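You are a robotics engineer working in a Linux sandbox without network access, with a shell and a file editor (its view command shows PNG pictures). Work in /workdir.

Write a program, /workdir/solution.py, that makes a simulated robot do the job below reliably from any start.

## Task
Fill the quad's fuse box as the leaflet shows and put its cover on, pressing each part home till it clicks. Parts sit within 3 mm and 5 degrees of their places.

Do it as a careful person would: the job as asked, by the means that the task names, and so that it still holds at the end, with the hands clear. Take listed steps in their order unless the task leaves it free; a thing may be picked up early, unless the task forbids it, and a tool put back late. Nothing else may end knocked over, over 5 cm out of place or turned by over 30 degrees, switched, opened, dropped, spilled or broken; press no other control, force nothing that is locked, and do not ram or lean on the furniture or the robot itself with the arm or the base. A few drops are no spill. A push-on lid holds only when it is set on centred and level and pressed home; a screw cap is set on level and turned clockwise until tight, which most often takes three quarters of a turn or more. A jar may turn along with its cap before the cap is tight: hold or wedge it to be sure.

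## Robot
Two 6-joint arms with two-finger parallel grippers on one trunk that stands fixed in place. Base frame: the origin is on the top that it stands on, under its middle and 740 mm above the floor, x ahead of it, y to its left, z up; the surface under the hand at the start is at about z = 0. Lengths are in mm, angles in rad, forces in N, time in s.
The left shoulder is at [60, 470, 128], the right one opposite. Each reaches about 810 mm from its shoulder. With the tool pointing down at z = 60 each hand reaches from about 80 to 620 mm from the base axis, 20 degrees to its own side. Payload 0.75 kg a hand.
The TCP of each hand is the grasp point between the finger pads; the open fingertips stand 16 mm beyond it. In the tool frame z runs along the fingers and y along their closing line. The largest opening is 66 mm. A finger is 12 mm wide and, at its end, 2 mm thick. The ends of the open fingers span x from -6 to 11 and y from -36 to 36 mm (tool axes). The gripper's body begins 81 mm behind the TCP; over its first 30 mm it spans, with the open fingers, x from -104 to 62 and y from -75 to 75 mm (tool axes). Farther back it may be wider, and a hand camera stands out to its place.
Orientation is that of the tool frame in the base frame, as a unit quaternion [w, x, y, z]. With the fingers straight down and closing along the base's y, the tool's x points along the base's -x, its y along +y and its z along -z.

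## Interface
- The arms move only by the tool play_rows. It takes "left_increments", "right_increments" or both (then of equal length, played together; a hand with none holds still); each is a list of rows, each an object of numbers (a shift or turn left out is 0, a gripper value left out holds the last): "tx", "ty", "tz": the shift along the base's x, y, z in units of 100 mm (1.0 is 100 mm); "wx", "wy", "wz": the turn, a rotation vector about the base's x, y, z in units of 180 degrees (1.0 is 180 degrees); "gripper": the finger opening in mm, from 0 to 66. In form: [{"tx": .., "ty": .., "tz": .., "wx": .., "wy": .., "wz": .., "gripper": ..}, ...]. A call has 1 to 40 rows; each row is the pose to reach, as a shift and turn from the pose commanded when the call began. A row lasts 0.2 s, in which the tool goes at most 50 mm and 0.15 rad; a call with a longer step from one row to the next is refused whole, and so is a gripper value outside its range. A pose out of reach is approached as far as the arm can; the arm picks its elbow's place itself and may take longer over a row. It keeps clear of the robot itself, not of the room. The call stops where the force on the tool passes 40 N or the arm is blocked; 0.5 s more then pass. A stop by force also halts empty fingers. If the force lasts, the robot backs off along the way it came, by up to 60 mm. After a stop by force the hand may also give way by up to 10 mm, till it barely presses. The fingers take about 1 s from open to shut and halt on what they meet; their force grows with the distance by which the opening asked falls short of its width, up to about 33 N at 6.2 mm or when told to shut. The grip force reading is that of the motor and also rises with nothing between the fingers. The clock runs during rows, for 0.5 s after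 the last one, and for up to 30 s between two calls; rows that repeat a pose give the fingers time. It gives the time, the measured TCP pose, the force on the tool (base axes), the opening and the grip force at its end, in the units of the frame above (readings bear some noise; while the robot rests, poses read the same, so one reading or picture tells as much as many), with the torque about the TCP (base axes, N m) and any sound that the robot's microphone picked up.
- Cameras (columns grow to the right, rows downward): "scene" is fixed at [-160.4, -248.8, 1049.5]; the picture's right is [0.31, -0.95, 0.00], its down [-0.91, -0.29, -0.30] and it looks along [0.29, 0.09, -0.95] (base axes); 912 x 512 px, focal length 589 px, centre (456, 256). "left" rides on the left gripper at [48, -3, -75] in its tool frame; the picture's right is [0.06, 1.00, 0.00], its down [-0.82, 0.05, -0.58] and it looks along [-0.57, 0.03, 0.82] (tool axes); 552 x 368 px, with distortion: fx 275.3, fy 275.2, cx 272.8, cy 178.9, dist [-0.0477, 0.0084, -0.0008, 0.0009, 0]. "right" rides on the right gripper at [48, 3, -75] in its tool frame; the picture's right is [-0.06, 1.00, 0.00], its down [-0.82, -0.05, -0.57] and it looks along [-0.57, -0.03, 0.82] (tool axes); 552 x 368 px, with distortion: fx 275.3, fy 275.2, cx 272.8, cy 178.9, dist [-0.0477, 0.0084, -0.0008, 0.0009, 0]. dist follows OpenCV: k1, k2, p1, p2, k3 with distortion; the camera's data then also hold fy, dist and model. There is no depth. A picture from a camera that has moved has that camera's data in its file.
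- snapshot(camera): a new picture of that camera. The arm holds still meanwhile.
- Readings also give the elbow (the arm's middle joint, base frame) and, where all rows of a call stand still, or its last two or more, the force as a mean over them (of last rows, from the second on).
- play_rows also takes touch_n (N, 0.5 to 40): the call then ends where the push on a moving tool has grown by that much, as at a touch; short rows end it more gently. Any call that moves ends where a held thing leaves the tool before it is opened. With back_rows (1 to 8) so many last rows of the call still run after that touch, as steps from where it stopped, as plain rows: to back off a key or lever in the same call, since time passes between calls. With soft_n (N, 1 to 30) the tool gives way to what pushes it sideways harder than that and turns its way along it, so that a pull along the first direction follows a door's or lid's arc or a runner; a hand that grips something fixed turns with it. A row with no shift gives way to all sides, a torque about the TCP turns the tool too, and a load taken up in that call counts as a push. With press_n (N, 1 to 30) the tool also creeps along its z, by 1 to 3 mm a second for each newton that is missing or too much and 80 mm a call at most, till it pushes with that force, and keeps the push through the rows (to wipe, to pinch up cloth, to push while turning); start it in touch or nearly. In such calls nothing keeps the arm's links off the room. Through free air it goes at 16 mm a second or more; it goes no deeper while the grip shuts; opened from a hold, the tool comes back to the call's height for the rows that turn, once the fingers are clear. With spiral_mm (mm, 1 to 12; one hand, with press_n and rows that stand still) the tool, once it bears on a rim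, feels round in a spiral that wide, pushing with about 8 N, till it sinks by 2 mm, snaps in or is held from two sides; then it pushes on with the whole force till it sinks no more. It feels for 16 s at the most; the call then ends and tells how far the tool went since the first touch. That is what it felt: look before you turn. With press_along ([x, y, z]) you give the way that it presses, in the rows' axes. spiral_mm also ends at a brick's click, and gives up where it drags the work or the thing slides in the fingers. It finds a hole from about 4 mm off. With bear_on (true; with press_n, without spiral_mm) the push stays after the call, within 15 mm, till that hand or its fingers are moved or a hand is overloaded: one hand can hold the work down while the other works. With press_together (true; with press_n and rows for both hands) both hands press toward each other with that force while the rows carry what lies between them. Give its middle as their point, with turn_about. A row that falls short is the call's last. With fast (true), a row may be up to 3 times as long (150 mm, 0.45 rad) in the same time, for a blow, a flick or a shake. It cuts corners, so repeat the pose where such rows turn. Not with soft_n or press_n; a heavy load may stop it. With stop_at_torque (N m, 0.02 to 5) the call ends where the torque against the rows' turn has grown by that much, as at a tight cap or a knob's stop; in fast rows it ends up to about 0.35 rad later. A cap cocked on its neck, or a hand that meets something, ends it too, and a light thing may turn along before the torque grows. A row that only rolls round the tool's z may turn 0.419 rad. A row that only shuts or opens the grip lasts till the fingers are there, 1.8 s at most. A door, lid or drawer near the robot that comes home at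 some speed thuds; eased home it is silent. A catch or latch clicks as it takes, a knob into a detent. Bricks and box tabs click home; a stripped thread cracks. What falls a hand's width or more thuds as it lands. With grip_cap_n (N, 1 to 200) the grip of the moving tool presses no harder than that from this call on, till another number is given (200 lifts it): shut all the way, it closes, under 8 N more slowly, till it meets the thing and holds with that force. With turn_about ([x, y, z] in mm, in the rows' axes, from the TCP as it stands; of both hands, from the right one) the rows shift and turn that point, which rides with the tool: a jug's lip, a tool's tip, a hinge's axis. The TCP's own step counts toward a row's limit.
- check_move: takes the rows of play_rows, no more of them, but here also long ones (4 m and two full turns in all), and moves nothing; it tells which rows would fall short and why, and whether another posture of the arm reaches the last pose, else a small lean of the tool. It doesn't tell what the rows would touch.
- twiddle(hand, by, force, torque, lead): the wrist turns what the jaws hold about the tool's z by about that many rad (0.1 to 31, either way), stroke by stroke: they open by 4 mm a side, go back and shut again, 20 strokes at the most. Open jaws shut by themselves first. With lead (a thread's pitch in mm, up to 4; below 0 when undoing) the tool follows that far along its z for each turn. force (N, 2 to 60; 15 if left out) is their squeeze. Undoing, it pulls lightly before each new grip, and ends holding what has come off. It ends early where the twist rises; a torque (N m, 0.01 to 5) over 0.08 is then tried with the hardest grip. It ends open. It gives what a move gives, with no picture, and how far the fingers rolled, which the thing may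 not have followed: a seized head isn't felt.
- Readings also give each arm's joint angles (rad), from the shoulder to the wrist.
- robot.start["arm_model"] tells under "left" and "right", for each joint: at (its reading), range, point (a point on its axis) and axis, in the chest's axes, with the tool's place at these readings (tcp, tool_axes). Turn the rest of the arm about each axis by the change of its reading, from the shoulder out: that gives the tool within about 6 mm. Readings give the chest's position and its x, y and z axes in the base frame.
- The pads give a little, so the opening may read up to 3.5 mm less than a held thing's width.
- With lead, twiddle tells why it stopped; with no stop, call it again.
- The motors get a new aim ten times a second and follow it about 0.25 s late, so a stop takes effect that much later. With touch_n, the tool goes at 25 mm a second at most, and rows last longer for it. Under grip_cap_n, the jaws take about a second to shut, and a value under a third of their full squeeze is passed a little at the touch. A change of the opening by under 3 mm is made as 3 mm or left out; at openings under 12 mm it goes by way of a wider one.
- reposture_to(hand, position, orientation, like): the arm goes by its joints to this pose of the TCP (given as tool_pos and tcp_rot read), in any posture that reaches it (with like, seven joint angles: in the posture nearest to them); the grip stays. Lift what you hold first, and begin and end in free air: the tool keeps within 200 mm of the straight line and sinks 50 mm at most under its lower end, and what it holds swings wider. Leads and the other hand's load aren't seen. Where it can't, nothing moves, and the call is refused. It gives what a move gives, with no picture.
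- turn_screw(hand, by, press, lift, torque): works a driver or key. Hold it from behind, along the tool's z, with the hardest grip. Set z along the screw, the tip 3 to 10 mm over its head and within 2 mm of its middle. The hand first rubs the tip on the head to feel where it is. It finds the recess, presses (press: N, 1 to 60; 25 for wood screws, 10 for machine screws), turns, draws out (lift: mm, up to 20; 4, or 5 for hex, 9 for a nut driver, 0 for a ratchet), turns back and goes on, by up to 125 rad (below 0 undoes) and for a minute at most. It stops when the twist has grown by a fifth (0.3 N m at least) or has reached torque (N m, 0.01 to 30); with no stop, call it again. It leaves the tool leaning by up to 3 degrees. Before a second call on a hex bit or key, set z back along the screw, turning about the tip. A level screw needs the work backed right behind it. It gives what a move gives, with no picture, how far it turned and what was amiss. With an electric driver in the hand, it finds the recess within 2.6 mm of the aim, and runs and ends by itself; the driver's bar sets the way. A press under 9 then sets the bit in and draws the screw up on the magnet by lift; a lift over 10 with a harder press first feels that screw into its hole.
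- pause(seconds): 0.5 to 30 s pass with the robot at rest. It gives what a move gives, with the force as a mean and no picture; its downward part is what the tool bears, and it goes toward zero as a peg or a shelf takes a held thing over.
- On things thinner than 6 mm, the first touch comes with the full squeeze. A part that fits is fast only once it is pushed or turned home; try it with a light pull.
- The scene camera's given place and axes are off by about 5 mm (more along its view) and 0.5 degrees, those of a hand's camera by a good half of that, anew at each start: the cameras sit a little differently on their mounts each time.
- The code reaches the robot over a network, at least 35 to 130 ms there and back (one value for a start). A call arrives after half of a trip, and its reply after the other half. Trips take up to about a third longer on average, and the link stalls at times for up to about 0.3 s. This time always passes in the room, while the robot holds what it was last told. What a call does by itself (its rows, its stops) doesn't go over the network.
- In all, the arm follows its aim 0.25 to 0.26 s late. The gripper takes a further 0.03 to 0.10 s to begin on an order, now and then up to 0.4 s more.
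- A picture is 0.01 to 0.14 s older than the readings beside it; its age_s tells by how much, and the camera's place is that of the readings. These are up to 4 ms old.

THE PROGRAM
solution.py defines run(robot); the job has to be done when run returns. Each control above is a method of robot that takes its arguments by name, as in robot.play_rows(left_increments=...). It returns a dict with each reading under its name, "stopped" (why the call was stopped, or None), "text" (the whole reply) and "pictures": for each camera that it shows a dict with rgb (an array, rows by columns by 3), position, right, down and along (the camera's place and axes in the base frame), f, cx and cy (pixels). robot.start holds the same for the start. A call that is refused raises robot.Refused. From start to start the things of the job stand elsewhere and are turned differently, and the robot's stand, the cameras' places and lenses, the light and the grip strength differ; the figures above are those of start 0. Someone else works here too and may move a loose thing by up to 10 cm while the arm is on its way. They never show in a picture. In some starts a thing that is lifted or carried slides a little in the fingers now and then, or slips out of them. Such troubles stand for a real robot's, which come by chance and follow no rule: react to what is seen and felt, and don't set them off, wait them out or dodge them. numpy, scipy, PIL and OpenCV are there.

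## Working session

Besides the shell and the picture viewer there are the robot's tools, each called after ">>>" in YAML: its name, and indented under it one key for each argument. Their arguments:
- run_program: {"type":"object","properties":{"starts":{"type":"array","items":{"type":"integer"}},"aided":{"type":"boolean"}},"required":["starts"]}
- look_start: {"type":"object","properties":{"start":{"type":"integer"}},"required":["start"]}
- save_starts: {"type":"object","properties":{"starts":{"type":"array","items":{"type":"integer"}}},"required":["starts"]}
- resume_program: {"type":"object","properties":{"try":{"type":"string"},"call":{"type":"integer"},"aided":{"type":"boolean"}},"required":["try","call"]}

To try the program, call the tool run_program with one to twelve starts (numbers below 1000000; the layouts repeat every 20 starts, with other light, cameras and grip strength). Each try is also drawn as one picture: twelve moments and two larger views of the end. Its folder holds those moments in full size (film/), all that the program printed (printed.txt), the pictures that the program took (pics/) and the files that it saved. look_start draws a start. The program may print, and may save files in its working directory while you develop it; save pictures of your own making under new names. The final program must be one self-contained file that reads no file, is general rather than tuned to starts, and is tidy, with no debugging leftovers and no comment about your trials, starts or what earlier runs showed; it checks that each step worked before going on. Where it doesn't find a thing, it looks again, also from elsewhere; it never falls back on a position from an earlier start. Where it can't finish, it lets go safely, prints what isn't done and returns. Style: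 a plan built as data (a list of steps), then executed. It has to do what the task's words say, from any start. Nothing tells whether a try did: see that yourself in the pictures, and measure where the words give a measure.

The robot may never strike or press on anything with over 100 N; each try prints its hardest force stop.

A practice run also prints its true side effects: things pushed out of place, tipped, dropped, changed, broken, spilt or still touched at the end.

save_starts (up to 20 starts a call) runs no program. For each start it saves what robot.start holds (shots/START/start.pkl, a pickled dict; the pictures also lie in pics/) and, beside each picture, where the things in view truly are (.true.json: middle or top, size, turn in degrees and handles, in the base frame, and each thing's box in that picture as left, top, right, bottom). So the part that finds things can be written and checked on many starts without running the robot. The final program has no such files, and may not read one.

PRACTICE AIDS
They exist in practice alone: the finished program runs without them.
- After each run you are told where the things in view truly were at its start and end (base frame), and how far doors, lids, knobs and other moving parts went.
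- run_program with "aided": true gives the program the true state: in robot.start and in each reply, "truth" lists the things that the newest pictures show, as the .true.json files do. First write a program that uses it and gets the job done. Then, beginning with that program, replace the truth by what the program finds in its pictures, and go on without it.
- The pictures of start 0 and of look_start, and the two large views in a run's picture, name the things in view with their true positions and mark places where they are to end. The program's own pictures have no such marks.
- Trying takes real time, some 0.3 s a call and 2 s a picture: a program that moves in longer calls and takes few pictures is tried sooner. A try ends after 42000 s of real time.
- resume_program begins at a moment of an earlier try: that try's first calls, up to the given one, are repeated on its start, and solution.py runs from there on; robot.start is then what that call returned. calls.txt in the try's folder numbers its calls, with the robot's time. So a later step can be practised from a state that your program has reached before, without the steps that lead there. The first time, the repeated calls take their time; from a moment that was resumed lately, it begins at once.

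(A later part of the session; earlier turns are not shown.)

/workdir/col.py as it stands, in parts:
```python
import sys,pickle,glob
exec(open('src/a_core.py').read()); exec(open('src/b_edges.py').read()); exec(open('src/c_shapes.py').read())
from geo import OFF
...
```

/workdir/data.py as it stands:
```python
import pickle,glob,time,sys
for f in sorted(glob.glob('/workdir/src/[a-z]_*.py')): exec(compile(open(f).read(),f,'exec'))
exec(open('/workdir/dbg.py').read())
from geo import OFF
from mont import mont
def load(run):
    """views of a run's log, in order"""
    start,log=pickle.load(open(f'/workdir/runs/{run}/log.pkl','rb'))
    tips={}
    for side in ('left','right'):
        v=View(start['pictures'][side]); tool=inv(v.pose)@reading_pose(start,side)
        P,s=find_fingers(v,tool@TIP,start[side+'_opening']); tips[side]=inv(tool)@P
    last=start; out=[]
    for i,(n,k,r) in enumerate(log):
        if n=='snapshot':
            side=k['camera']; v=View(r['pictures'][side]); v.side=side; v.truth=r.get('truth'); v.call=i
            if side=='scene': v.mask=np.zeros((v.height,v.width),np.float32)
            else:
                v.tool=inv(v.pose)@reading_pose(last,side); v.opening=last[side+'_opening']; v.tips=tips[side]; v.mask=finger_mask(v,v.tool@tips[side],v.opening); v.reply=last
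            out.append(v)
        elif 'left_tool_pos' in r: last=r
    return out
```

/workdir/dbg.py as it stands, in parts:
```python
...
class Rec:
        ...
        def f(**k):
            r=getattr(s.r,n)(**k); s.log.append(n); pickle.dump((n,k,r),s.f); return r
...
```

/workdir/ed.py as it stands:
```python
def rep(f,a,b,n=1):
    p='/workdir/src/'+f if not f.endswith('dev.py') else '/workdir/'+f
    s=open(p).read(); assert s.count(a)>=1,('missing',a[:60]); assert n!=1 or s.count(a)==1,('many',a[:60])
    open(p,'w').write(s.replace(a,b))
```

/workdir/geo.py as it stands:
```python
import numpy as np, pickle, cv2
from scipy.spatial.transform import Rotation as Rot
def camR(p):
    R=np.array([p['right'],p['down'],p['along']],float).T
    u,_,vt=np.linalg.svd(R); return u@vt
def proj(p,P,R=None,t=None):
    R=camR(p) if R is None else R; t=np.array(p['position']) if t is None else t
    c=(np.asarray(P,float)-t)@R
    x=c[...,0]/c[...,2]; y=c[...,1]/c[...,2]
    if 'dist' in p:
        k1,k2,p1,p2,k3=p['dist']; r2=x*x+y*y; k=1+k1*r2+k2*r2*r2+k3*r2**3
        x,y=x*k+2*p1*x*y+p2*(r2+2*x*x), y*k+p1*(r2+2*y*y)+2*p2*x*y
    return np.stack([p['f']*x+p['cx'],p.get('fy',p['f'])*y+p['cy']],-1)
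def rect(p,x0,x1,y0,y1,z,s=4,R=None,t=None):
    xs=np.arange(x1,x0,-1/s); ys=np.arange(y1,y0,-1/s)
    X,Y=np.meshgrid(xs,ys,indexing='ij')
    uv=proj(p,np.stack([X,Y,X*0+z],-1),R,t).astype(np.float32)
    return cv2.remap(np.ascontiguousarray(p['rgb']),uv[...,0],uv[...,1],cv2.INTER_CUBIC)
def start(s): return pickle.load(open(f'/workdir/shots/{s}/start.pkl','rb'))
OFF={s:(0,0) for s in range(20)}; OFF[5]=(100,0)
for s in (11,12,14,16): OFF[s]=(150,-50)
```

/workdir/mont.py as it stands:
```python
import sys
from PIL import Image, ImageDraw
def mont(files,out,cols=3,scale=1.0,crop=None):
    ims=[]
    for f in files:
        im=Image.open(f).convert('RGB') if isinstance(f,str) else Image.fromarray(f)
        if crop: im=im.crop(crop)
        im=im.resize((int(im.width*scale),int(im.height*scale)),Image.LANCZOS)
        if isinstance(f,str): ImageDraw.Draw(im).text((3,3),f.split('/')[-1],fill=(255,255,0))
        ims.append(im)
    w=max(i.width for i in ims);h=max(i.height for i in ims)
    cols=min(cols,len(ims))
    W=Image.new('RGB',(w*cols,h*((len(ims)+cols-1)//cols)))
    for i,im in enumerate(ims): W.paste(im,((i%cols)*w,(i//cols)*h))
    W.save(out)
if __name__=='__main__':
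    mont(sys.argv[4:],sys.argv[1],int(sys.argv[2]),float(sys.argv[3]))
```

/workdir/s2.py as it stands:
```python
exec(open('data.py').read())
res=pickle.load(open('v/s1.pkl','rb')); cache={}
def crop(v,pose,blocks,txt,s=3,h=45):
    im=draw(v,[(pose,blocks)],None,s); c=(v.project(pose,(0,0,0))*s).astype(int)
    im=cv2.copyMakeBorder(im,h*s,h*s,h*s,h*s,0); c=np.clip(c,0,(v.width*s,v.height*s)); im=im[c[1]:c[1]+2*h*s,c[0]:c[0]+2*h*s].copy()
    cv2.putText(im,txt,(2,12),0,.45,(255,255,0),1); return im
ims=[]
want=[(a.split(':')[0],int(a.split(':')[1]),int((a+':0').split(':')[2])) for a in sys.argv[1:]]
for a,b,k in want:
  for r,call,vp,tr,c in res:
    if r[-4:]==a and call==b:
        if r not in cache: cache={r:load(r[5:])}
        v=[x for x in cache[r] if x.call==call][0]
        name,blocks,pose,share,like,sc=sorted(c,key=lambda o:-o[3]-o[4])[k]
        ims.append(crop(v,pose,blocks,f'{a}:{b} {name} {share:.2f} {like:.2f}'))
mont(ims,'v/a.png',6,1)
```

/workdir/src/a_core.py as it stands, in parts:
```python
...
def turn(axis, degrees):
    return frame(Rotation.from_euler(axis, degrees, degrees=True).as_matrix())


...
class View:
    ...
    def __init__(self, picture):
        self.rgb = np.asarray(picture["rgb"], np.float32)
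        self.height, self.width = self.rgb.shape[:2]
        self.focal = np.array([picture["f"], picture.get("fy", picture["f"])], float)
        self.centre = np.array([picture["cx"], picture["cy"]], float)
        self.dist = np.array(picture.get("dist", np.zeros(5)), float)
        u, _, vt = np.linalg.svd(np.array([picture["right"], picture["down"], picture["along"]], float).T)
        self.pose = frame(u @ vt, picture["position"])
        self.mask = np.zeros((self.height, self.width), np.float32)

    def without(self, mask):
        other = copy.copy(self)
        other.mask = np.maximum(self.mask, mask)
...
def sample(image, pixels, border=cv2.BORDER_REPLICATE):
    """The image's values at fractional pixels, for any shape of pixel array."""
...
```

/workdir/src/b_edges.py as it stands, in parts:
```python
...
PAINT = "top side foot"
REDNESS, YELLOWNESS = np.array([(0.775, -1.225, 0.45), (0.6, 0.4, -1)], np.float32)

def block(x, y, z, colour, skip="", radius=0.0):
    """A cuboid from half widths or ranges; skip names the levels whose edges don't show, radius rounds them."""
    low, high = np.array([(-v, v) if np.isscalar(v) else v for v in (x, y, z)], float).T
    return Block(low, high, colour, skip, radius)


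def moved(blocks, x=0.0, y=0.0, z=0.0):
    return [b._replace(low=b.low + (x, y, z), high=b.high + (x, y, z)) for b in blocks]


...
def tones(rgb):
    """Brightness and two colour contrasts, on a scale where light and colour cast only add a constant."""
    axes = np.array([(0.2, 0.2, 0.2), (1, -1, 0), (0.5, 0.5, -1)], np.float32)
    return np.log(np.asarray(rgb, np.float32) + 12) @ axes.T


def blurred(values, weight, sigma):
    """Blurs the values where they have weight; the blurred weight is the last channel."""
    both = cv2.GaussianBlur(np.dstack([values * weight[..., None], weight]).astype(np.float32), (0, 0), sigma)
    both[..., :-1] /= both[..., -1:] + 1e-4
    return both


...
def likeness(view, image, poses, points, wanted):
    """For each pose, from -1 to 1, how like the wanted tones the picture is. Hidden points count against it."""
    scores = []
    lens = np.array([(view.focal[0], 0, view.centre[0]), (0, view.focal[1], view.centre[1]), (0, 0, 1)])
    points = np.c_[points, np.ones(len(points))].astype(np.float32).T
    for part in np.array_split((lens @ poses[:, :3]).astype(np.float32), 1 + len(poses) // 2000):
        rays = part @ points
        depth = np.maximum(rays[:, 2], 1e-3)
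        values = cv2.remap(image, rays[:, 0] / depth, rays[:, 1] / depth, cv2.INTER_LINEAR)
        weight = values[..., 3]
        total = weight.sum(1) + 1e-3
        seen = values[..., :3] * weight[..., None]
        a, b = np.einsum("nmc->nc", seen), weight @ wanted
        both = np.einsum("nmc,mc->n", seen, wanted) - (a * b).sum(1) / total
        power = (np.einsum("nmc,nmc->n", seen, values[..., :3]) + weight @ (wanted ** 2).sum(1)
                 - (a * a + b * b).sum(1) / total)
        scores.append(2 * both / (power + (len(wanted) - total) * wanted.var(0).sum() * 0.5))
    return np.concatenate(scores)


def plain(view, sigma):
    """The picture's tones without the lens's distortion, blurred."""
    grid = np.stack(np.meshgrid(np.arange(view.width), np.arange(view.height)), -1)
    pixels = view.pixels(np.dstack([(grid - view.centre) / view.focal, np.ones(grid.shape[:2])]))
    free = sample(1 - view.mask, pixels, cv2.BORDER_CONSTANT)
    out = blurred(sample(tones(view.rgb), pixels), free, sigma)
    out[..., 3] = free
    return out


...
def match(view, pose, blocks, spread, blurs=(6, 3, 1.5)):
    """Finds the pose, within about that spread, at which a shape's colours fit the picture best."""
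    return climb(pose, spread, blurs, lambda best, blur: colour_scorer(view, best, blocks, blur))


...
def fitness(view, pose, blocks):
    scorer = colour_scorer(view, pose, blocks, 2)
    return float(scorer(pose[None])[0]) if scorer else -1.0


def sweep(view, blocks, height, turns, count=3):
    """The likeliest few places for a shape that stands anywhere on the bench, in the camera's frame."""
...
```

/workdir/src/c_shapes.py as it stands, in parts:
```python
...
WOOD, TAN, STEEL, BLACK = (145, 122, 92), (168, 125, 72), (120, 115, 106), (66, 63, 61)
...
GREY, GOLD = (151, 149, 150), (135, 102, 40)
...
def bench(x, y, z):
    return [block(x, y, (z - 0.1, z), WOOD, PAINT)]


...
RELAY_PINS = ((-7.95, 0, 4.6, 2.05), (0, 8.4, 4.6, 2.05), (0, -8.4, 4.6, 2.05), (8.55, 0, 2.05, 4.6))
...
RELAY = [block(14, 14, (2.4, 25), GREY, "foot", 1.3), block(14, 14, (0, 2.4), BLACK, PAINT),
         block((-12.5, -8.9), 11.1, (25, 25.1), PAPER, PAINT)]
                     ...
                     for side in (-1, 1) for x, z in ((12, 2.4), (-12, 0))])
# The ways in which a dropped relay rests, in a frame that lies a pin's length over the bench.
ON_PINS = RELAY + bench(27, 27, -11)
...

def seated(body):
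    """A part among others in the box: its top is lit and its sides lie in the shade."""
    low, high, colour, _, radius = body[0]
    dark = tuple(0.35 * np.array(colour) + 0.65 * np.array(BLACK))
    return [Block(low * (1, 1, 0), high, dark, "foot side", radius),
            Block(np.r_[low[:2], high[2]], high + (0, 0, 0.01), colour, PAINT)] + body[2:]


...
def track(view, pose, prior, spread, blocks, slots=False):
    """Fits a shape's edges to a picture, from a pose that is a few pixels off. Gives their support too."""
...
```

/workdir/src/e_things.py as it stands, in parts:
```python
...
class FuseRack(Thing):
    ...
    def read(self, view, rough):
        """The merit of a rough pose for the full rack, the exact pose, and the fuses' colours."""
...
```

View /workdir/v/a.png

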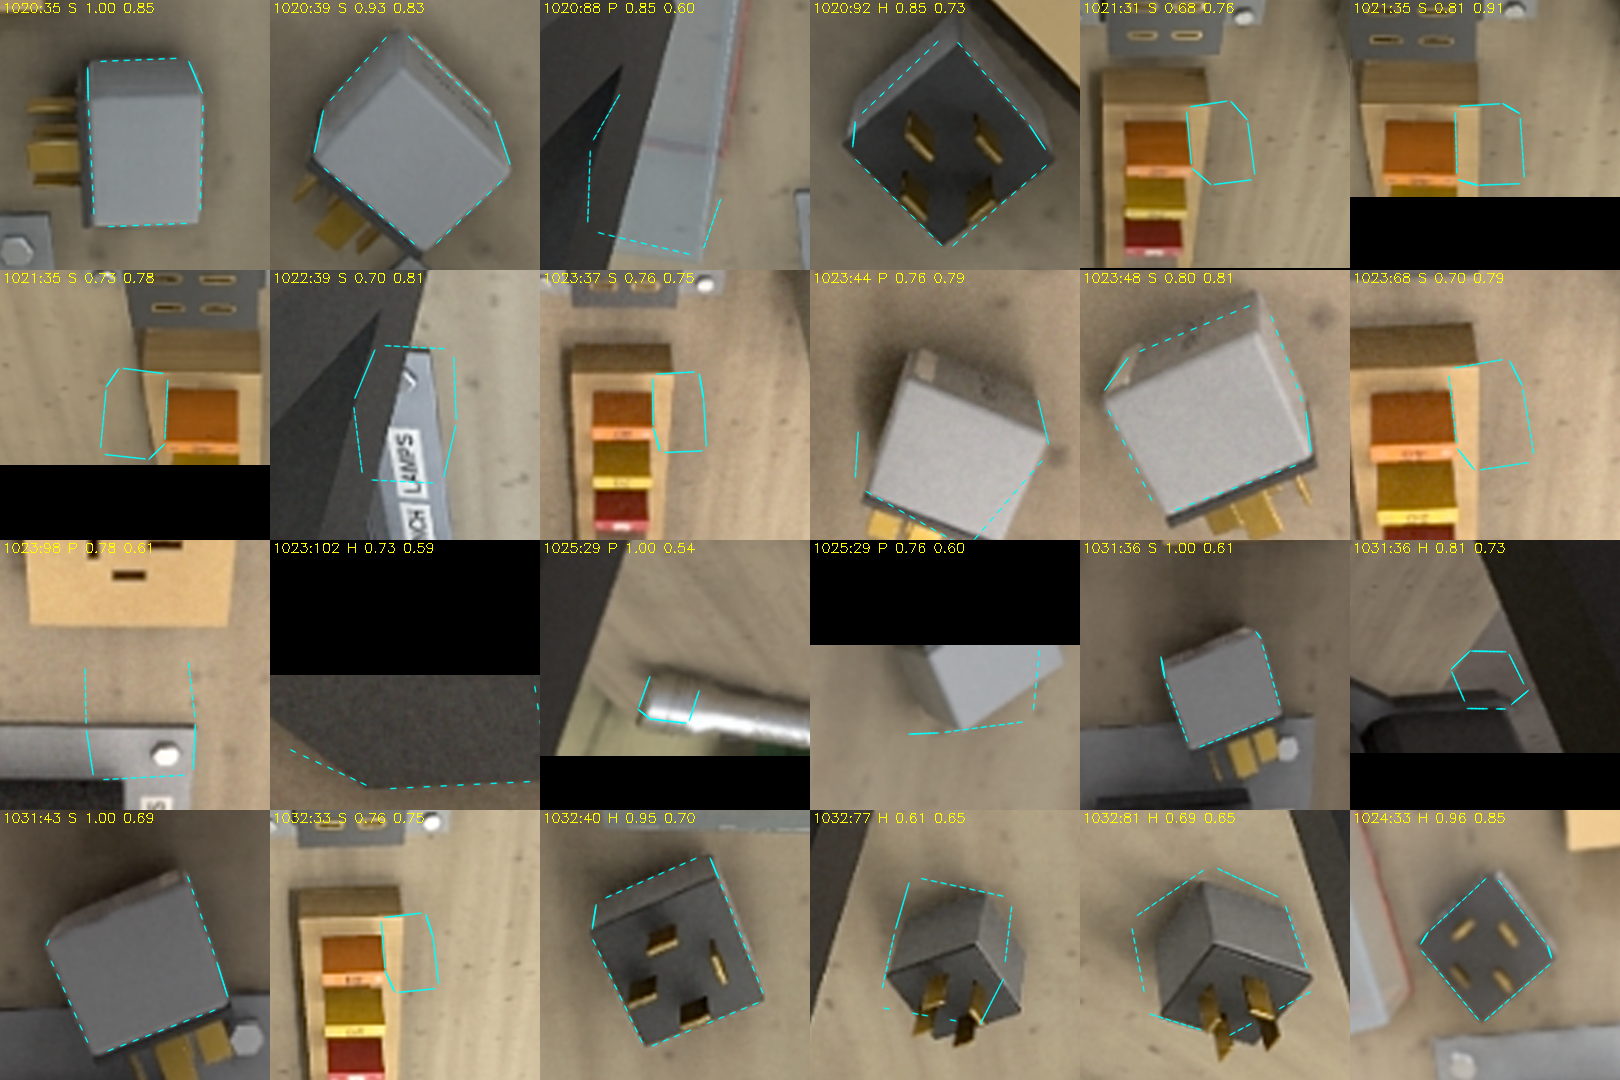

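```bash
cd /workdir; python - <<'E'
from ed import rep
rep('c_shapes.py',open('src/c_shapes.py').read().split('# The ways in which a dropped')[1].split('\n\n\ndef seated')[0],''' relay rests, about its body's middle; on its side its pins point along y.
CUBE = [block(13.6, 13.6, 13.6, GREY, "", 1.3)] + bench(27, 27, -13.6)
ON_PINS = moved(RELAY, z=-12.5) + bench(30, 30, -23.5)
ON_HEAD = ([block(14, 14, (-12.5, 10.1), GREY, "top", 1.3), block(14, 14, (10.1, 12.5), BLACK, "foot side")] + bench(27, 27, -12.5)
           + [block((x - 1.5, x + 1.5), (y - 1.5, y + 1.5), (12.5, 23.5), GOLD, PAINT) for x, y, _, _ in RELAY_PINS])
ON_SIDE = [block(14, (-12.5, 10.1), 14, GREY, "", 1.3), block(13.5, (10.1, 12.5), 13.5, BLACK, PAINT),
           block(10, (12.5, 23.5), 6, GOLD, PAINT)] + bench(27, 27, -14)''')
rep('a_core.py','''        self.mask = np.zeros((self.height, self.width), np.float32)

''','''        self.mask = np.zeros((self.height, self.width), np.float32)
        self.wood = None

''')
rep('b_edges.py','''    scores = []
    lens =''','''    scores, floating = [], view.wood is None
    if not floating:
        wanted = (wanted - tones(WOOD)) * HUES
    lens =''')
rep('b_edges.py','''        seen = values[..., :3] * weight[..., None]
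        a, b = np.einsum("nmc->nc", seen), weight @ wanted
''','''        seen = values[..., :3] * weight[..., None]
        a, b = np.einsum("nmc->nc", seen) * floating, weight @ wanted * floating
''')
rep('b_edges.py','''    out = blurred(sample(tones(view.rgb), pixels), free, sigma)
''','''    shown = tones(view.rgb) if view.wood is None else (tones(view.rgb) - view.wood) * HUES
    out = blurred(sample(shown, pixels), free, sigma)
''')
rep('b_edges.py','''def blurred(''','''def against_bench(view):
    """The picture with its tones reckoned from the bench's, which tells a small thing from its likes."""
    other, shown = copy.copy(view), tones(view.rgb[view.mask < 0.5])
    other.wood = np.median(shown[shown[:, 2] > np.percentile(shown[:, 2], 35)], 0)
    return other


def blurred(''')
rep('b_edges.py','''REDNESS, YELLOWNESS = np.array([(0.775, -1.225, 0.45), (0.6, 0.4, -1)], np.float32)''','''REDNESS, YELLOWNESS, HUES = np.array([(0.775, -1.225, 0.45), (0.6, 0.4, -1), (0.5, 1, 1)], np.float32)''')
E
cat > s1.py <<'E'
exec(open('data.py').read())
RESTS=[('S',ON_SIDE,q) for q in (0,90,180,270)]+[('H',ON_HEAD,0),('P',ON_PINS,0)]
def spot(view,count=5):
    out=[]; view=against_bench(view)
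    for pose in sweep(view,CUBE,13.6,(0,45),count):
        fits=[]
        for yaw in (0,30,60):
            rough,sc=match(view,pose@turn('z',yaw),CUBE,(7,7,9,0.05,0.05,0.2),(4,2))
            p,share=track(view,rough,rough,(4,4,6,0.06,0.06,0.1),CUBE); fits.append((share+2*fitness(view,p,CUBE),p,sc))
        _,cube,sc=max(fits,key=lambda f:f[0]); hyp=[]
        for name,blocks,q in RESTS:
            st=cube@turn('z',q); p,share=track(view,st,st,(3,3,6,0.06,0.06,0.1),blocks)
            hyp.append((name,blocks,p,share,fitness(view,p,blocks),sc))
        hyp.sort(key=lambda o:-o[3]*.3-o[4])
        out.append(hyp[0][:5]+((hyp[0][4]-hyp[1][4],hyp[1][0],sc),))
    return out
if __name__=='__main__':
  res=[]
  for r in sorted(glob.glob('runs/029_*')):
    vs=load(r[5:]); on=False
    for v in vs:
        if v.side=='scene' and v.call>20: on=True
        if v.side=='scene' or not on or not (abs(v.opening-50)<1.5 or v.pose[2,3]>215 and v.opening>60 and v.pose[2,3]<300): continue
        t0=time.time(); c=spot(v); tr=[t for t in v.truth if 'relay' in t['name']]
        res.append((r,v.call,v.pose,tr,c))
        s=''
        for name,blocks,pose,share,like,sc in sorted(c,key=lambda o:-o[3]-o[4])[:3]:
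            W=v.pose@pose; d=[np.linalg.norm(W[:2,3]-t['centre'][:2]) for t in tr]; 
            lab='-' if not d or min(d)>45 else {0:'P',90:'S',180:'H'}[int(round(tr[np.argmin(d)]['tilt']/90)*90)]
            s+=f' | {name}/{lab} {share:.2f} {like:.2f} {sc[1]}{sc[0]:.2f}'
        print(r[-4:],v.call,int(v.pose[2,3]),s,flush=True)
  pickle.dump(res,open('v/s1.pkl','wb'))
E
time python s1.py
```

```text
1020 28 275  | P/- 0.71 0.85 S0.35 | P/- 0.71 0.66 S0.06 | S/- 0.65 0.68 P-0.02
1020 31 224  | P/- 0.61 0.71 S0.07 | P/- 0.61 0.70 S0.08 | S/- 0.41 0.78 P-0.03
1020 35 185  | S/- 0.85 0.89 P0.06 | S/S 0.85 0.88 P0.05 | S/- 0.57 0.86 P-0.01
1020 39 160  | S/S 0.98 0.87 P-0.05 | S/P 0.53 0.80 P0.10 | S/- 0.58 0.72 P0.02
1020 81 275  | P/- 0.88 0.82 S0.37 | P/- 0.78 0.68 S0.09 | P/- 0.55 0.76 S0.13
1020 84 226  | P/- 0.61 0.67 S0.06 | P/- 0.50 0.77 S0.26 | P/- 0.50 0.72 S0.08
1020 88 185  | S/- 0.71 0.90 P0.07 | S/- 0.50 0.91 S0.05 | P/- 0.74 0.63 S0.13
1020 92 160  | S/- 0.75 0.78 P0.08 | P/- 0.76 0.59 S-0.06 | S/- 0.67 0.66 S0.09
1021 28 274  | S/- 0.70 0.66 P0.03 | P/- 0.57 0.72 S0.02 | P/- 0.53 0.73 S0.32
1021 31 225  | S/- 0.79 0.76 P0.03 | P/- 0.73 0.81 S0.13 | P/- 0.55 0.76 S0.22
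1021 35 184  | P/- 1.00 0.83 S-0.04 | P/- 0.63 0.69 S0.00 | P/- 0.55 0.72 S0.00
1021 39 160  | S/- 0.65 0.69 P0.09 | S/- 0.48 0.73 P0.09 | P/- 0.29 0.80 S0.19
1021 82 274  | P/- 0.55 0.74 S0.04 | P/- 0.50 0.68 S0.02 | P/- 0.42 0.75 S0.22
1021 85 225  | P/- 0.83 0.82 S0.10 | S/- 0.68 0.78 S0.04 | P/- 0.42 0.81 S0.34
1021 89 185  | P/- 0.66 0.83 S0.08 | S/- 0.80 0.68 P-0.01 | S/- 0.59 0.72 P0.06
1021 93 160  | P/- 0.68 0.79 S0.12 | S/- 0.29 0.80 P0.01 | P/- 0.26 0.82 S0.01
1022 32 275  | P/- 0.90 0.77 H0.22 | S/- 0.83 0.76 P0.11 | P/- 0.69 0.75 S0.35
1022 35 224  | S/- 0.72 0.72 P0.01 | P/- 0.55 0.83 S0.32 | P/- 0.64 0.70 S0.08
1022 39 183  | S/- 0.94 0.93 P0.01 | S/- 0.77 0.81 S0.01 | P/- 0.71 0.82 S0.14
1022 43 160  | S/- 0.93 0.89 S0.01 | S/- 0.80 0.89 S0.01 | P/- 0.71 0.81 S0.17
1022 86 276  | S/- 0.87 0.74 P0.06 | P/- 0.86 0.72 H0.21 | P/- 0.58 0.75 S0.20
1022 89 224  | P/- 0.79 0.70 S0.08 | P/- 0.68 0.71 S0.32 | P/- 0.66 0.72 S0.10
1023 37 275  | P/- 0.73 0.85 S0.06 | P/- 0.95 0.62 H0.04 | P/- 0.82 0.70 S0.08
1023 40 225  | P/- 0.79 0.75 S0.07 | P/- 0.73 0.79 S0.08 | S/- 0.70 0.67 H-0.03
1023 44 185  | S/S 0.93 0.85 P-0.02 | S/- 0.63 0.82 P0.05 | S/- 0.57 0.83 P0.02
1023 48 162  | P/S 0.74 0.93 S0.04 | S/- 0.77 0.87 S0.06 | S/- 0.65 0.81 S0.00
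1023 91 274  | P/- 0.69 0.88 S0.06 | P/- 0.55 0.76 S0.24 | P/- 0.63 0.66 S0.04
1023 94 225  | P/- 0.63 0.78 S0.13 | P/- 0.57 0.73 H0.06 | P/- 0.55 0.73 S0.20
1023 98 185  | P/- 0.78 0.79 S-0.02 | P/- 0.68 0.80 S0.03 | S/P 0.62 0.73 P0.08
1023 102 160  | P/- 0.82 0.76 S-0.01 | P/- 0.70 0.80 S-0.04 | S/- 0.60 0.70 P0.09
1024 33 275  | P/- 0.82 0.68 S0.08 | P/- 0.58 0.77 S0.02 | P/- 0.45 0.77 S0.09
1024 36 224  | S/- 0.69 0.68 P-0.09 | P/- 0.34 0.90 S0.04 | P/- 0.42 0.76 S0.16
1024 78 275  | P/- 0.70 0.78 S0.21 | P/- 0.62 0.77 S0.09 | P/- 0.42 0.80 S0.25
1024 81 225  | S/- 0.59 0.85 P0.01 | P/- 0.55 0.67 S0.07 | P/- 0.34 0.79 S0.28
1025 29 274  | S/S 0.94 0.91 P0.01 | P/- 0.89 0.69 S0.05 | S/- 0.63 0.64 P-0.01
1025 32 224  | S/- 0.60 0.71 S-0.04 | P/- 0.45 0.84 S0.23 | P/- 0.50 0.76 H0.17
1025 36 184  | P/- 0.82 0.89 S-0.00 | H/- 0.84 0.82 S-0.04 | P/S 0.84 0.67 S0.08
1025 40 160  | S/- 0.88 0.72 S0.01 | S/- 0.86 0.73 S0.01 | P/S 0.78 0.76 S0.05
1025 67 275  | P/S 1.00 0.87 S-0.02 | H/- 0.92 0.65 S0.06 | P/- 0.62 0.65 S-0.03
1025 70 225  | P/- 0.65 0.73 S-0.05 | P/- 0.54 0.78 S0.21 | P/- 0.45 0.79 S0.30
1025 74 184  | P/S 0.66 0.77 S0.28 | P/- 0.68 0.74 S-0.03 | P/- 0.71 0.64 S0.01
1025 78 159  | S/S 0.97 0.91 P0.02 | H/- 0.50 0.74 S-0.00 | P/- 0.42 0.75 S0.02
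1031 36 275  | P/- 1.00 0.83 S-0.04 | S/S 0.85 0.85 P0.08 | P/- 0.42 0.74 S0.05
1031 39 224  | P/S 0.92 0.80 S-0.00 | P/- 0.61 0.71 S0.16 | P/- 0.42 0.67 S0.02
1031 43 184  | P/- 1.00 0.85 S-0.02 | S/S 0.77 0.84 P0.07 | P/- 0.71 0.66 S0.05
1031 47 159  | S/- 0.57 0.73 P-0.01 | S/- 0.55 0.73 S0.00 | P/S 0.46 0.76 S0.11
1031 73 274  | P/- 1.00 0.82 S-0.04 | H/- 0.78 0.86 S0.06 | S/- 0.43 0.65 P-0.02
1031 76 225  | P/- 0.52 0.72 S0.14 | P/- 0.18 0.75 S0.07 | P/- 0.04 0.80 H0.26
1032 33 274  | S/- 0.78 0.76 P0.05 | P/- 0.88 0.61 S0.12 | P/- 0.54 0.74 S0.29
1032 36 226  | P/- 0.84 0.77 S0.01 | S/- 0.68 0.70 P0.03 | P/- 0.56 0.74 S0.14
1032 40 186  | S/- 0.65 0.76 P0.12 | P/- 0.61 0.79 S0.07 | P/- 0.66 0.73 S0.00
1032 44 161  | S/- 0.67 0.72 P0.00 | P/- 0.47 0.78 S0.03 | P/- 0.55 0.62 S0.04
1032 70 276  | S/- 0.82 0.72 P0.02 | P/- 0.75 0.71 S0.04 | P/- 0.79 0.62 S0.23
1032 73 224  | S/- 0.67 0.77 P-0.01 | P/- 0.50 0.74 S0.04 | S/- 0.43 0.66 P0.03
1032 77 188  | S/- 0.70 0.65 P0.07 | P/- 0.64 0.63 S0.00 | S/- 0.53 0.74 P-0.00
1032 81 161  | S/- 0.51 0.71 P0.04 | P/- 0.42 0.61 S0.21 | S/- 0.33 0.67 P-0.03
real	4m17.180s
user	7m28.793s
sys	0m1.671s
```

```bash
cd /workdir; python - <<'E'
from ed import rep
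rep('b_edges.py','''    scores, floating = [], view.wood is None
    if not floating:
        wanted = (wanted - tones(WOOD)) * HUES
''','''    scores = []
    if view.wood is not None:
        wanted = (wanted - tones(WOOD)) * HUES
''')
rep('b_edges.py','''np.einsum("nmc->nc", seen) * floating, weight @ wanted * floating''','''np.einsum("nmc->nc", seen), weight @ wanted''')
rep('b_edges.py','''                 - (a * a + b * b).sum(1) / total)
''','''                 - (a * a + b * b - (view.wood is not None) * (a - b) ** 2).sum(1) / total)
''')
E
sed -i 's/^  for r in sorted(glob.glob(.runs\/029_\*.)):/  for r in sorted(glob.glob("runs\/029_*"))[int(sys.argv[1])::2]:/; s/v\/s1.pkl.,/v\/s1_%s.pkl'"'"'%sys.argv[1],/' s1.py; tail -3 s1.py; export OMP_NUM_THREADS=1 OPENBLAS_NUM_THREADS=1; (python s1.py 0 > v/o0.txt & python s1.py 1 > v/o1.txt; wait); sort v/o0.txt v/o1.txt | cut -c1-70
```

```text
            s+=f' | {name}/{lab} {share:.2f} {like:.2f} {sc[1]}{sc[0]:.2f}'
        print(r[-4:],v.call,int(v.pose[2,3]),s,flush=True)
  pickle.dump(res,open('v/s1_%s.pkl'%sys.argv[1],'wb'))
1020 28 275  | S/S 1.00 0.90 S0.44 | P/- 0.57 0.82 S0.43 | P/- 0.63 0.
1020 31 224  | S/S 0.77 0.81 P0.34 | P/- 0.45 0.77 S0.38 | P/- 0.37 0.
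1020 35 185  | P/- 0.92 0.83 S0.01 | S/S 0.65 0.79 P0.01 | P/- 0.42 0.
1020 39 160  | S/S 0.98 0.83 P-0.02 | P/- 0.53 0.43 S0.04 | S/- 0.45 0
1020 81 275  | S/S 0.96 0.82 S0.34 | P/- 0.39 0.77 S0.36 | P/- 0.47 0.
1020 84 226  | S/S 0.51 0.83 P0.38 | P/- 0.39 0.69 S0.12 | P/- 0.34 0.
1020 88 185  | S/- 0.71 0.77 P0.10 | P/- 0.50 0.66 S0.09 | P/- 0.47 0.
1020 92 160  | P/- 0.63 0.66 S0.05 | S/S 0.55 0.68 P0.08 | P/- 0.29 0.
1021 28 274  | S/S 1.00 0.74 P0.20 | S/- 1.00 0.31 S0.04 | P/- 0.45 0.
1021 31 225  | P/- 0.53 0.72 S0.26 | P/- 0.42 0.73 S0.03 | S/S 0.64 0.
1021 35 184  | P/- 1.00 0.73 S-0.04 | P/S 0.67 0.59 S0.19 | P/- 0.44 0
1021 39 160  | P/S 0.53 0.56 S0.03 | P/- 0.39 0.68 S0.17 | P/- 0.32 0.
1021 82 274  | S/S 1.00 0.76 P0.22 | S/- 1.00 0.30 P0.03 | P/- 0.53 0.
1021 85 225  | P/- 1.00 0.72 S-0.01 | P/- 0.66 0.73 S0.34 | S/S 0.70 0
1021 89 185  | S/S 0.76 0.64 P0.07 | P/- 0.68 0.52 S-0.00 | P/- 0.55 0
1021 93 160  | S/S 0.57 0.73 P0.10 | P/- 0.39 0.62 S0.05 | P/S 0.37 0.
1022 32 275  | P/- 0.88 0.62 S0.31 | P/- 0.67 0.67 S0.38 | P/- 0.64 0.
1022 35 224  | P/- 0.78 0.57 S0.19 | P/- 0.58 0.46 S0.02 | P/- 0.46 0.
1022 39 183  | S/- 0.93 0.89 P0.00 | P/P 1.00 0.61 S-0.02 | S/S 0.62 0
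1022 43 160  | S/- 0.96 0.83 S0.03 | S/- 0.83 0.80 S0.03 | S/P 1.00 0.
1022 86 276  | P/- 0.80 0.64 S0.28 | P/- 0.85 0.45 S0.15 | P/- 0.59 0.
1022 89 224  | P/- 0.55 0.64 S0.32 | S/- 0.66 0.50 P0.08 | P/- 0.50 0.
1023 102 160  | P/- 0.68 0.53 S0.10 | P/P 0.50 0.61 S0.07 | P/- 0.48 0
1023 37 275  | S/S 0.64 0.63 P0.08 | P/- 0.73 0.43 S0.12 | P/- 0.70 0.
1023 40 225  | P/- 0.71 0.64 S0.23 | P/- 0.63 0.64 S0.30 | P/- 0.47 0.
1023 44 185  | S/S 0.92 0.82 P0.08 | P/- 0.76 0.56 S0.08 | P/- 0.53 0.
1023 48 162  | S/S 0.80 0.85 P-0.02 | P/- 0.67 0.70 S0.14 | S/- 0.77 0
1023 91 274  | S/S 0.91 0.65 S0.25 | P/- 0.61 0.56 S0.14 | P/- 0.77 0.
1023 94 225  | P/- 0.69 0.75 S0.37 | P/- 0.89 0.49 S0.04 | P/- 0.53 0.
1023 98 185  | P/P 0.91 0.59 S0.02 | P/- 0.71 0.65 S0.02 | P/- 0.75 0.
1024 33 275  | P/- 0.61 0.75 S0.14 | P/- 0.82 0.46 S0.04 | P/- 0.29 0.
1024 36 224  | P/- 0.38 0.80 S0.16 | S/- 0.77 0.23 S0.02 | P/- 0.23 0.
1024 78 275  | P/- 0.58 0.77 S0.16 | P/- 0.54 0.64 S0.21 | P/- 0.45 0.
1024 81 225  | S/- 0.73 0.21 S0.04 | P/- 0.22 0.70 S0.08 | P/- 0.29 0.
1025 29 274  | P/S 0.95 0.88 S0.03 | P/- 1.00 0.54 S0.12 | P/- 0.81 0.
1025 32 224  | P/- 0.54 0.72 S0.27 | S/- 0.92 0.31 S-0.02 | P/- 0.37 0
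1025 36 184  | S/- 0.90 0.83 P0.04 | H/- 0.68 0.86 S-0.03 | P/S 0.64 0
1025 40 160  | P/S 0.78 0.65 S0.02 | P/- 0.80 0.55 S0.08 | P/- 0.55 0.
1025 67 275  | P/S 1.00 0.82 S0.00 | P/- 0.89 0.47 S0.06 | P/- 0.81 0.
1025 70 225  | P/- 0.73 0.61 S0.17 | S/- 0.97 0.32 S0.03 | P/- 0.45 0.
1025 74 184  | S/- 0.75 0.71 S-0.01 | P/S 0.61 0.62 S0.03 | S/- 0.95 0
1025 78 159  | P/S 0.71 0.80 S0.02 | S/- 0.71 0.76 S0.10 | P/- 0.36 0.
1031 36 275  | P/- 1.00 0.72 S-0.02 | P/- 0.90 0.58 S0.27 | P/- 0.59 0
1031 39 224  | P/S 0.97 0.72 S-0.01 | P/- 0.50 0.51 S0.12 | P/- 0.16 0
1031 43 184  | S/- 0.88 0.78 P0.04 | S/S 0.83 0.74 P0.04 | P/- 0.86 0.
1031 47 159  | P/S 0.64 0.61 S0.08 | S/S 0.53 0.70 P0.12 | P/- 0.61 0.
1031 73 274  | S/S 0.92 0.76 P-0.02 | S/- 0.88 0.75 P0.05 | P/- 0.89 0
1031 76 225  | S/S 0.78 0.74 P0.05 | P/- 0.36 0.63 S0.21 | P/- 0.18 0.
1032 33 274  | P/- 0.87 0.63 S0.22 | P/- 0.89 0.35 S0.12 | P/- 0.58 0.
1032 36 226  | P/- 0.47 0.72 S0.07 | P/- 0.46 0.73 S0.15 | S/- 0.82 0.
1032 40 186  | P/P 1.00 0.65 S-0.01 | P/- 0.55 0.71 S0.29 | S/- 0.65 0
1032 44 161  | P/- 0.60 0.63 S0.02 | P/- 0.45 0.51 S0.10 | P/- 0.32 0.
1032 70 276  | P/- 0.88 0.62 S0.25 | P/- 0.59 0.56 S0.26 | S/- 0.86 0.
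1032 73 224  | P/- 0.60 0.68 S0.04 | S/- 0.87 0.40 P0.16 | P/- 0.58 0.
1032 77 188  | P/- 0.76 0.55 S0.05 | S/- 0.59 0.49 P-0.08 | S/- 0.53 0
1032 81 161  | P/- 0.73 0.61 S0.12 | P/- 0.45 0.39 S0.10 | P/- 0.33 0.
```

```bash
cd /workdir; cat > s3.py <<'E'
exec(open('data.py').read())
ims=[]
for r,call in (('1020',88),('1021',35),('1022',39),('1023',44),('1032',81),('1031',43)):
    v=[x for x in load('029_start'+r) if x.call==call][0]; a=against_bench(v)
    t=cv2.GaussianBlur(tones(v.rgb),(0,0),1)-a.wood
    print(r,a.wood)
    ims+= [(255*(v.rgb/255.)**.7).astype(np.uint8)[:230,130:430], np.repeat(np.clip(128+t[...,2:]*250,0,255),3,2).astype(np.uint8)[:230,130:430], np.repeat(np.clip(128+t[...,0:1]*250,0,255),3,2).astype(np.uint8)[:230,130:430]]
mont(ims,'v/a.png',6,1)
E
python s3.py
```

```text
1020 [2.83 0.09 0.25]
1021 [2.9  0.13 0.32]
1022 [3.   0.07 0.18]
1023 [2.97 0.16 0.31]
1032 [2.92 0.12 0.29]
1031 [2.64 0.14 0.28]
```

View /workdir/v/a.png

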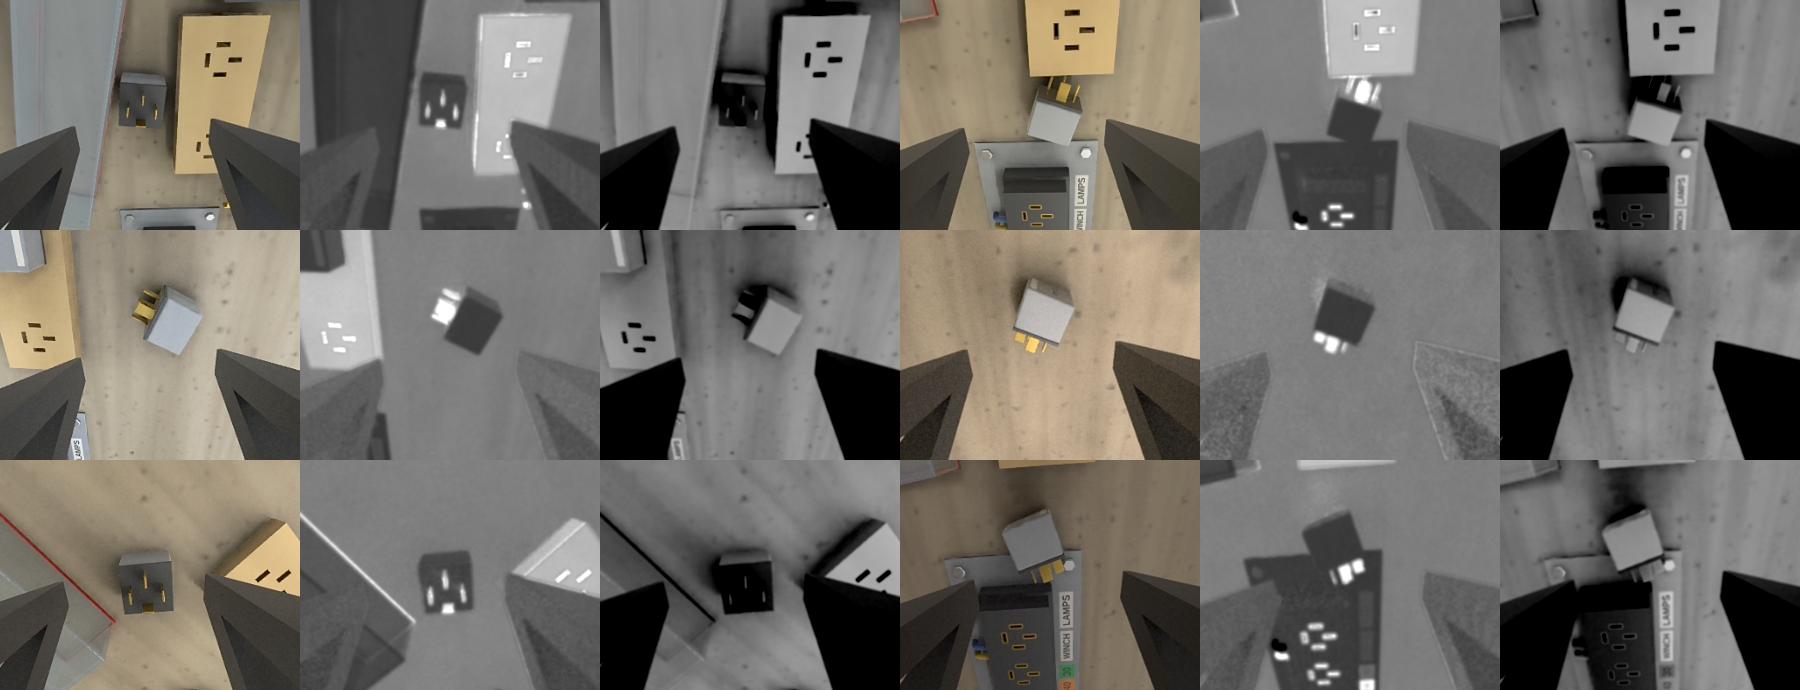

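```bash
cd /workdir; python - <<'E'
from ed import rep
rep('b_edges.py','wanted = (wanted - tones(WOOD)) * HUES','wanted = beside(wanted, tones(WOOD))')
rep('b_edges.py','(tones(view.rgb) - view.wood) * HUES','beside(tones(view.rgb), view.wood)')
rep('b_edges.py','''REDNESS, YELLOWNESS, HUES = np.array([(0.775, -1.225, 0.45), (0.6, 0.4, -1), (0.5, 1, 1)], np.float32)''','''REDNESS, YELLOWNESS = np.array([(0.775, -1.225, 0.45), (0.6, 0.4, -1)], np.float32)''')
rep('b_edges.py','''def against_bench(''','''def beside(shown, wood):
    """Tones by how much greyer or yellower than the bench they are, which shadows don't change."""
    return np.clip(shown - wood, (0, 0, -0.25), (0, 0, 0.3)).astype(np.float32)


def against_bench(''')
E
cat > s1.py <<'E'
exec(open('data.py').read())
def spot(view,count=4):
    out=[]; view=against_bench(view)
    for name,blocks,h,turns in (('S',ON_SIDE,14,range(0,360,20)),('H',ON_HEAD,12.5,range(0,90,18)),('P',ON_PINS,23.5,range(0,90,18))):
        for pose in sweep(view,blocks,h,turns,count):
            rough,sc=match(view,pose,blocks,(6,6,10,0.05,0.05,0.3),(4,2,1.2))
            pose,share=track(view,rough,rough,(3,3,6,0.06,0.06,0.1),blocks)
            out.append((name,blocks,pose,share,fitness(view,pose,blocks),sc))
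    return out
if __name__=='__main__':
  res=[]
  for r in sorted(glob.glob("runs/029_*"))[int(sys.argv[1])::2]:
    vs=load(r[5:]); on=False
    for v in vs:
        if v.side=='scene' and v.call>20: on=True
        if v.side=='scene' or not on or not (abs(v.opening-50)<1.5 or v.pose[2,3]>215 and v.opening>60 and v.pose[2,3]<300): continue
        t0=time.time(); c=spot(v); tr=[t for t in v.truth if 'relay' in t['name']]
        res.append((r,v.call,v.pose,tr,c))
        s=''
        for name,blocks,pose,share,like,sc in sorted(c,key=lambda o:-o[3]*.3-o[4])[:3]:
            W=v.pose@pose; d=[np.linalg.norm(W[:2,3]-t['centre'][:2]) for t in tr]; 
            lab='-' if not d or min(d)>45 else {0:'P',90:'S',180:'H'}[int(round(tr[np.argmin(d)]['tilt']/90)*90)]
            s+=f'|{name}/{lab} {share*100:.0f} {like*100:.0f} {sc*100:.0f}'
        print(r[-4:],v.call,int(v.pose[2,3]),s,flush=True)
  pickle.dump(res,open('v/s1_%s.pkl'%sys.argv[1],'wb'))
E
sed -i "s/^res=pickle.load(open('v\/s1.pkl','rb'))/res=sum((pickle.load(open(f'v\/s1_{i}.pkl','rb')) for i in (0,1)),[])/; s/-o\[3\]-o\[4\]/-o[3]*.3-o[4]/" s2.py
export OMP_NUM_THREADS=1 OPENBLAS_NUM_THREADS=1; (python s1.py 0 > v/o0.txt & python s1.py 1 > v/o1.txt; wait); sort v/o0.txt v/o1.txt | cut -c1-70
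```

```text
1020 28 275 |S/S 100 93 96|P/- 44 90 98|P/- 38 91 90
1020 31 224 |S/S 100 91 96|P/- 45 92 95|P/- 53 84 81
1020 35 185 |S/S 100 92 96|S/S 100 92 96|H/- 67 91 88
1020 39 160 |S/S 100 88 90|S/S 98 88 93|P/S 71 96 97
1020 81 275 |S/S 100 93 95|P/- 37 95 98|P/- 44 86 90
1020 84 226 |S/S 100 91 96|P/- 54 90 96|S/- 55 86 83
1020 88 185 |S/- 62 89 91|P/- 39 96 95|P/- 8 95 96
1020 92 160 |S/S 92 87 90|P/- 47 88 91|H/H 93 72 81
1021 28 274 |S/S 100 86 91|P/- 67 83 88|P/- 48 83 82
1021 31 225 |S/S 94 92 91|S/S 97 91 92|P/- 50 91 90
1021 35 184 |S/S 95 87 89|P/- 57 90 93|P/- 32 83 82
1021 39 160 |S/S 100 87 90|S/S 100 85 89|P/- 64 85 87
1021 82 274 |S/S 100 89 92|P/- 61 85 86|S/- 93 65 66
1021 85 225 |S/S 92 93 93|S/S 92 91 92|P/- 65 93 92
1021 89 185 |S/S 92 94 97|S/S 92 85 86|P/S 42 94 94
1021 93 160 |S/S 100 93 95|P/S 78 87 95|P/- 9 83 81
1022 32 275 |P/- 27 90 90|S/- 76 73 73|P/- 44 81 87
1022 35 224 |S/S 84 90 93|P/- 56 66 73|P/- 35 71 71
1022 39 183 |S/S 100 92 96|H/- 87 93 77|P/- 69 95 93
1022 43 160 |S/S 98 94 95|S/- 88 90 94|P/S 71 94 97
1022 86 276 |P/- 60 90 89|P/- 36 88 89|P/- 100 63 73
1022 89 224 |S/- 76 90 92|P/- 66 71 69|P/- 32 67 72
1023 102 160 |P/- 64 86 89|P/- 58 88 90|P/- 55 84 83
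1023 37 275 |P/- 77 89 89|P/- 62 88 90|P/- 76 82 83
1023 40 225 |P/- 63 83 82|P/- 68 77 79|P/- 76 70 83
1023 44 185 |S/S 78 94 96|P/S 79 93 94|S/- 55 87 84
1023 48 162 |S/S 88 91 92|S/- 74 88 92|P/- 47 93 95
1023 91 274 |P/- 86 89 90|P/- 45 90 90|S/S 95 72 76
1023 94 225 |P/- 76 82 82|P/- 74 79 79|P/- 47 82 81
1023 98 185 |S/P 82 83 81|P/- 61 88 91|S/P 83 77 83
1024 33 275 |H/- 100 75 85|P/- 34 90 94|P/- 93 63 72
1024 36 224 |S/- 61 86 91|P/- 26 93 95|H/- 90 74 83
1024 78 275 |H/- 91 80 84|P/- 32 90 94|P/- 93 65 76
1024 81 225 |H/- 82 77 82|S/- 33 86 82|P/- 37 83 96
1025 29 274 |P/- 28 97 98|P/- 9 96 95|P/- 22 88 97
1025 32 224 |H/- 100 87 90|S/S 89 88 92|P/- 37 84 88
1025 36 184 |P/- 73 95 96|S/S 95 88 93|P/- 62 93 93
1025 40 160 |S/S 75 94 95|P/S 78 86 96|P/- 39 95 95
1025 67 275 |S/S 91 93 97|P/- 24 92 98|P/- 0 92 95
1025 70 225 |H/- 100 87 89|S/S 79 91 91|P/- 100 75 76
1025 74 184 |S/S 100 92 96|P/S 55 84 87|S/S 80 68 66
1025 78 159 |S/S 98 90 94|P/S 71 96 98|H/- 100 76 87
1031 36 275 |P/- 56 92 96|P/- 0 90 88|P/- 0 85 86
1031 39 224 |P/S 89 82 87|P/- 45 78 83|S/S 55 67 64
1031 43 184 |P/- 100 96 94|P/S 63 83 91|S/S 100 69 71
1031 47 159 |S/S 82 83 92|P/- 68 85 88|P/S 71 82 91
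1031 73 274 |S/S 100 82 80|P/- 22 85 86|P/- 33 76 96
1031 76 225 |P/S 76 88 91|P/- 51 78 80|S/S 42 66 63
1032 33 274 |H/H 100 83 89|H/- 100 78 82|P/- 100 67 64
1032 36 226 |H/- 92 89 89|H/H 98 84 85|P/- 100 78 90
1032 40 186 |S/P 76 82 85|P/- 41 87 96|H/- 58 81 67
1032 44 161 |P/- 44 91 92|H/H 92 73 81|H/- 50 76 82
1032 70 276 |H/H 100 85 88|H/- 100 79 86|P/- 59 80 72
1032 73 224 |H/H 98 84 88|P/H 100 73 72|P/- 46 85 87
1032 77 188 |H/H 93 85 91|P/- 53 94 94|H/H 100 79 85
1032 81 161 |H/H 100 73 83|P/H 71 71 70|P/H 45 75 76
```

```bash
cd /workdir; python s2.py 1020:28:1 1020:35:2 1020:88 1020:92:2 1022:39:1 1022:43:1 1022:89 1023:37 1023:44 1023:48:1 1023:91 1023:98 1025:29 1025:32 1025:36 1025:40 1031:36 1031:43 1031:47 1031:76 1032:33:1 1032:36 1032:44:1 1032:81
```

```text
(no output)
```

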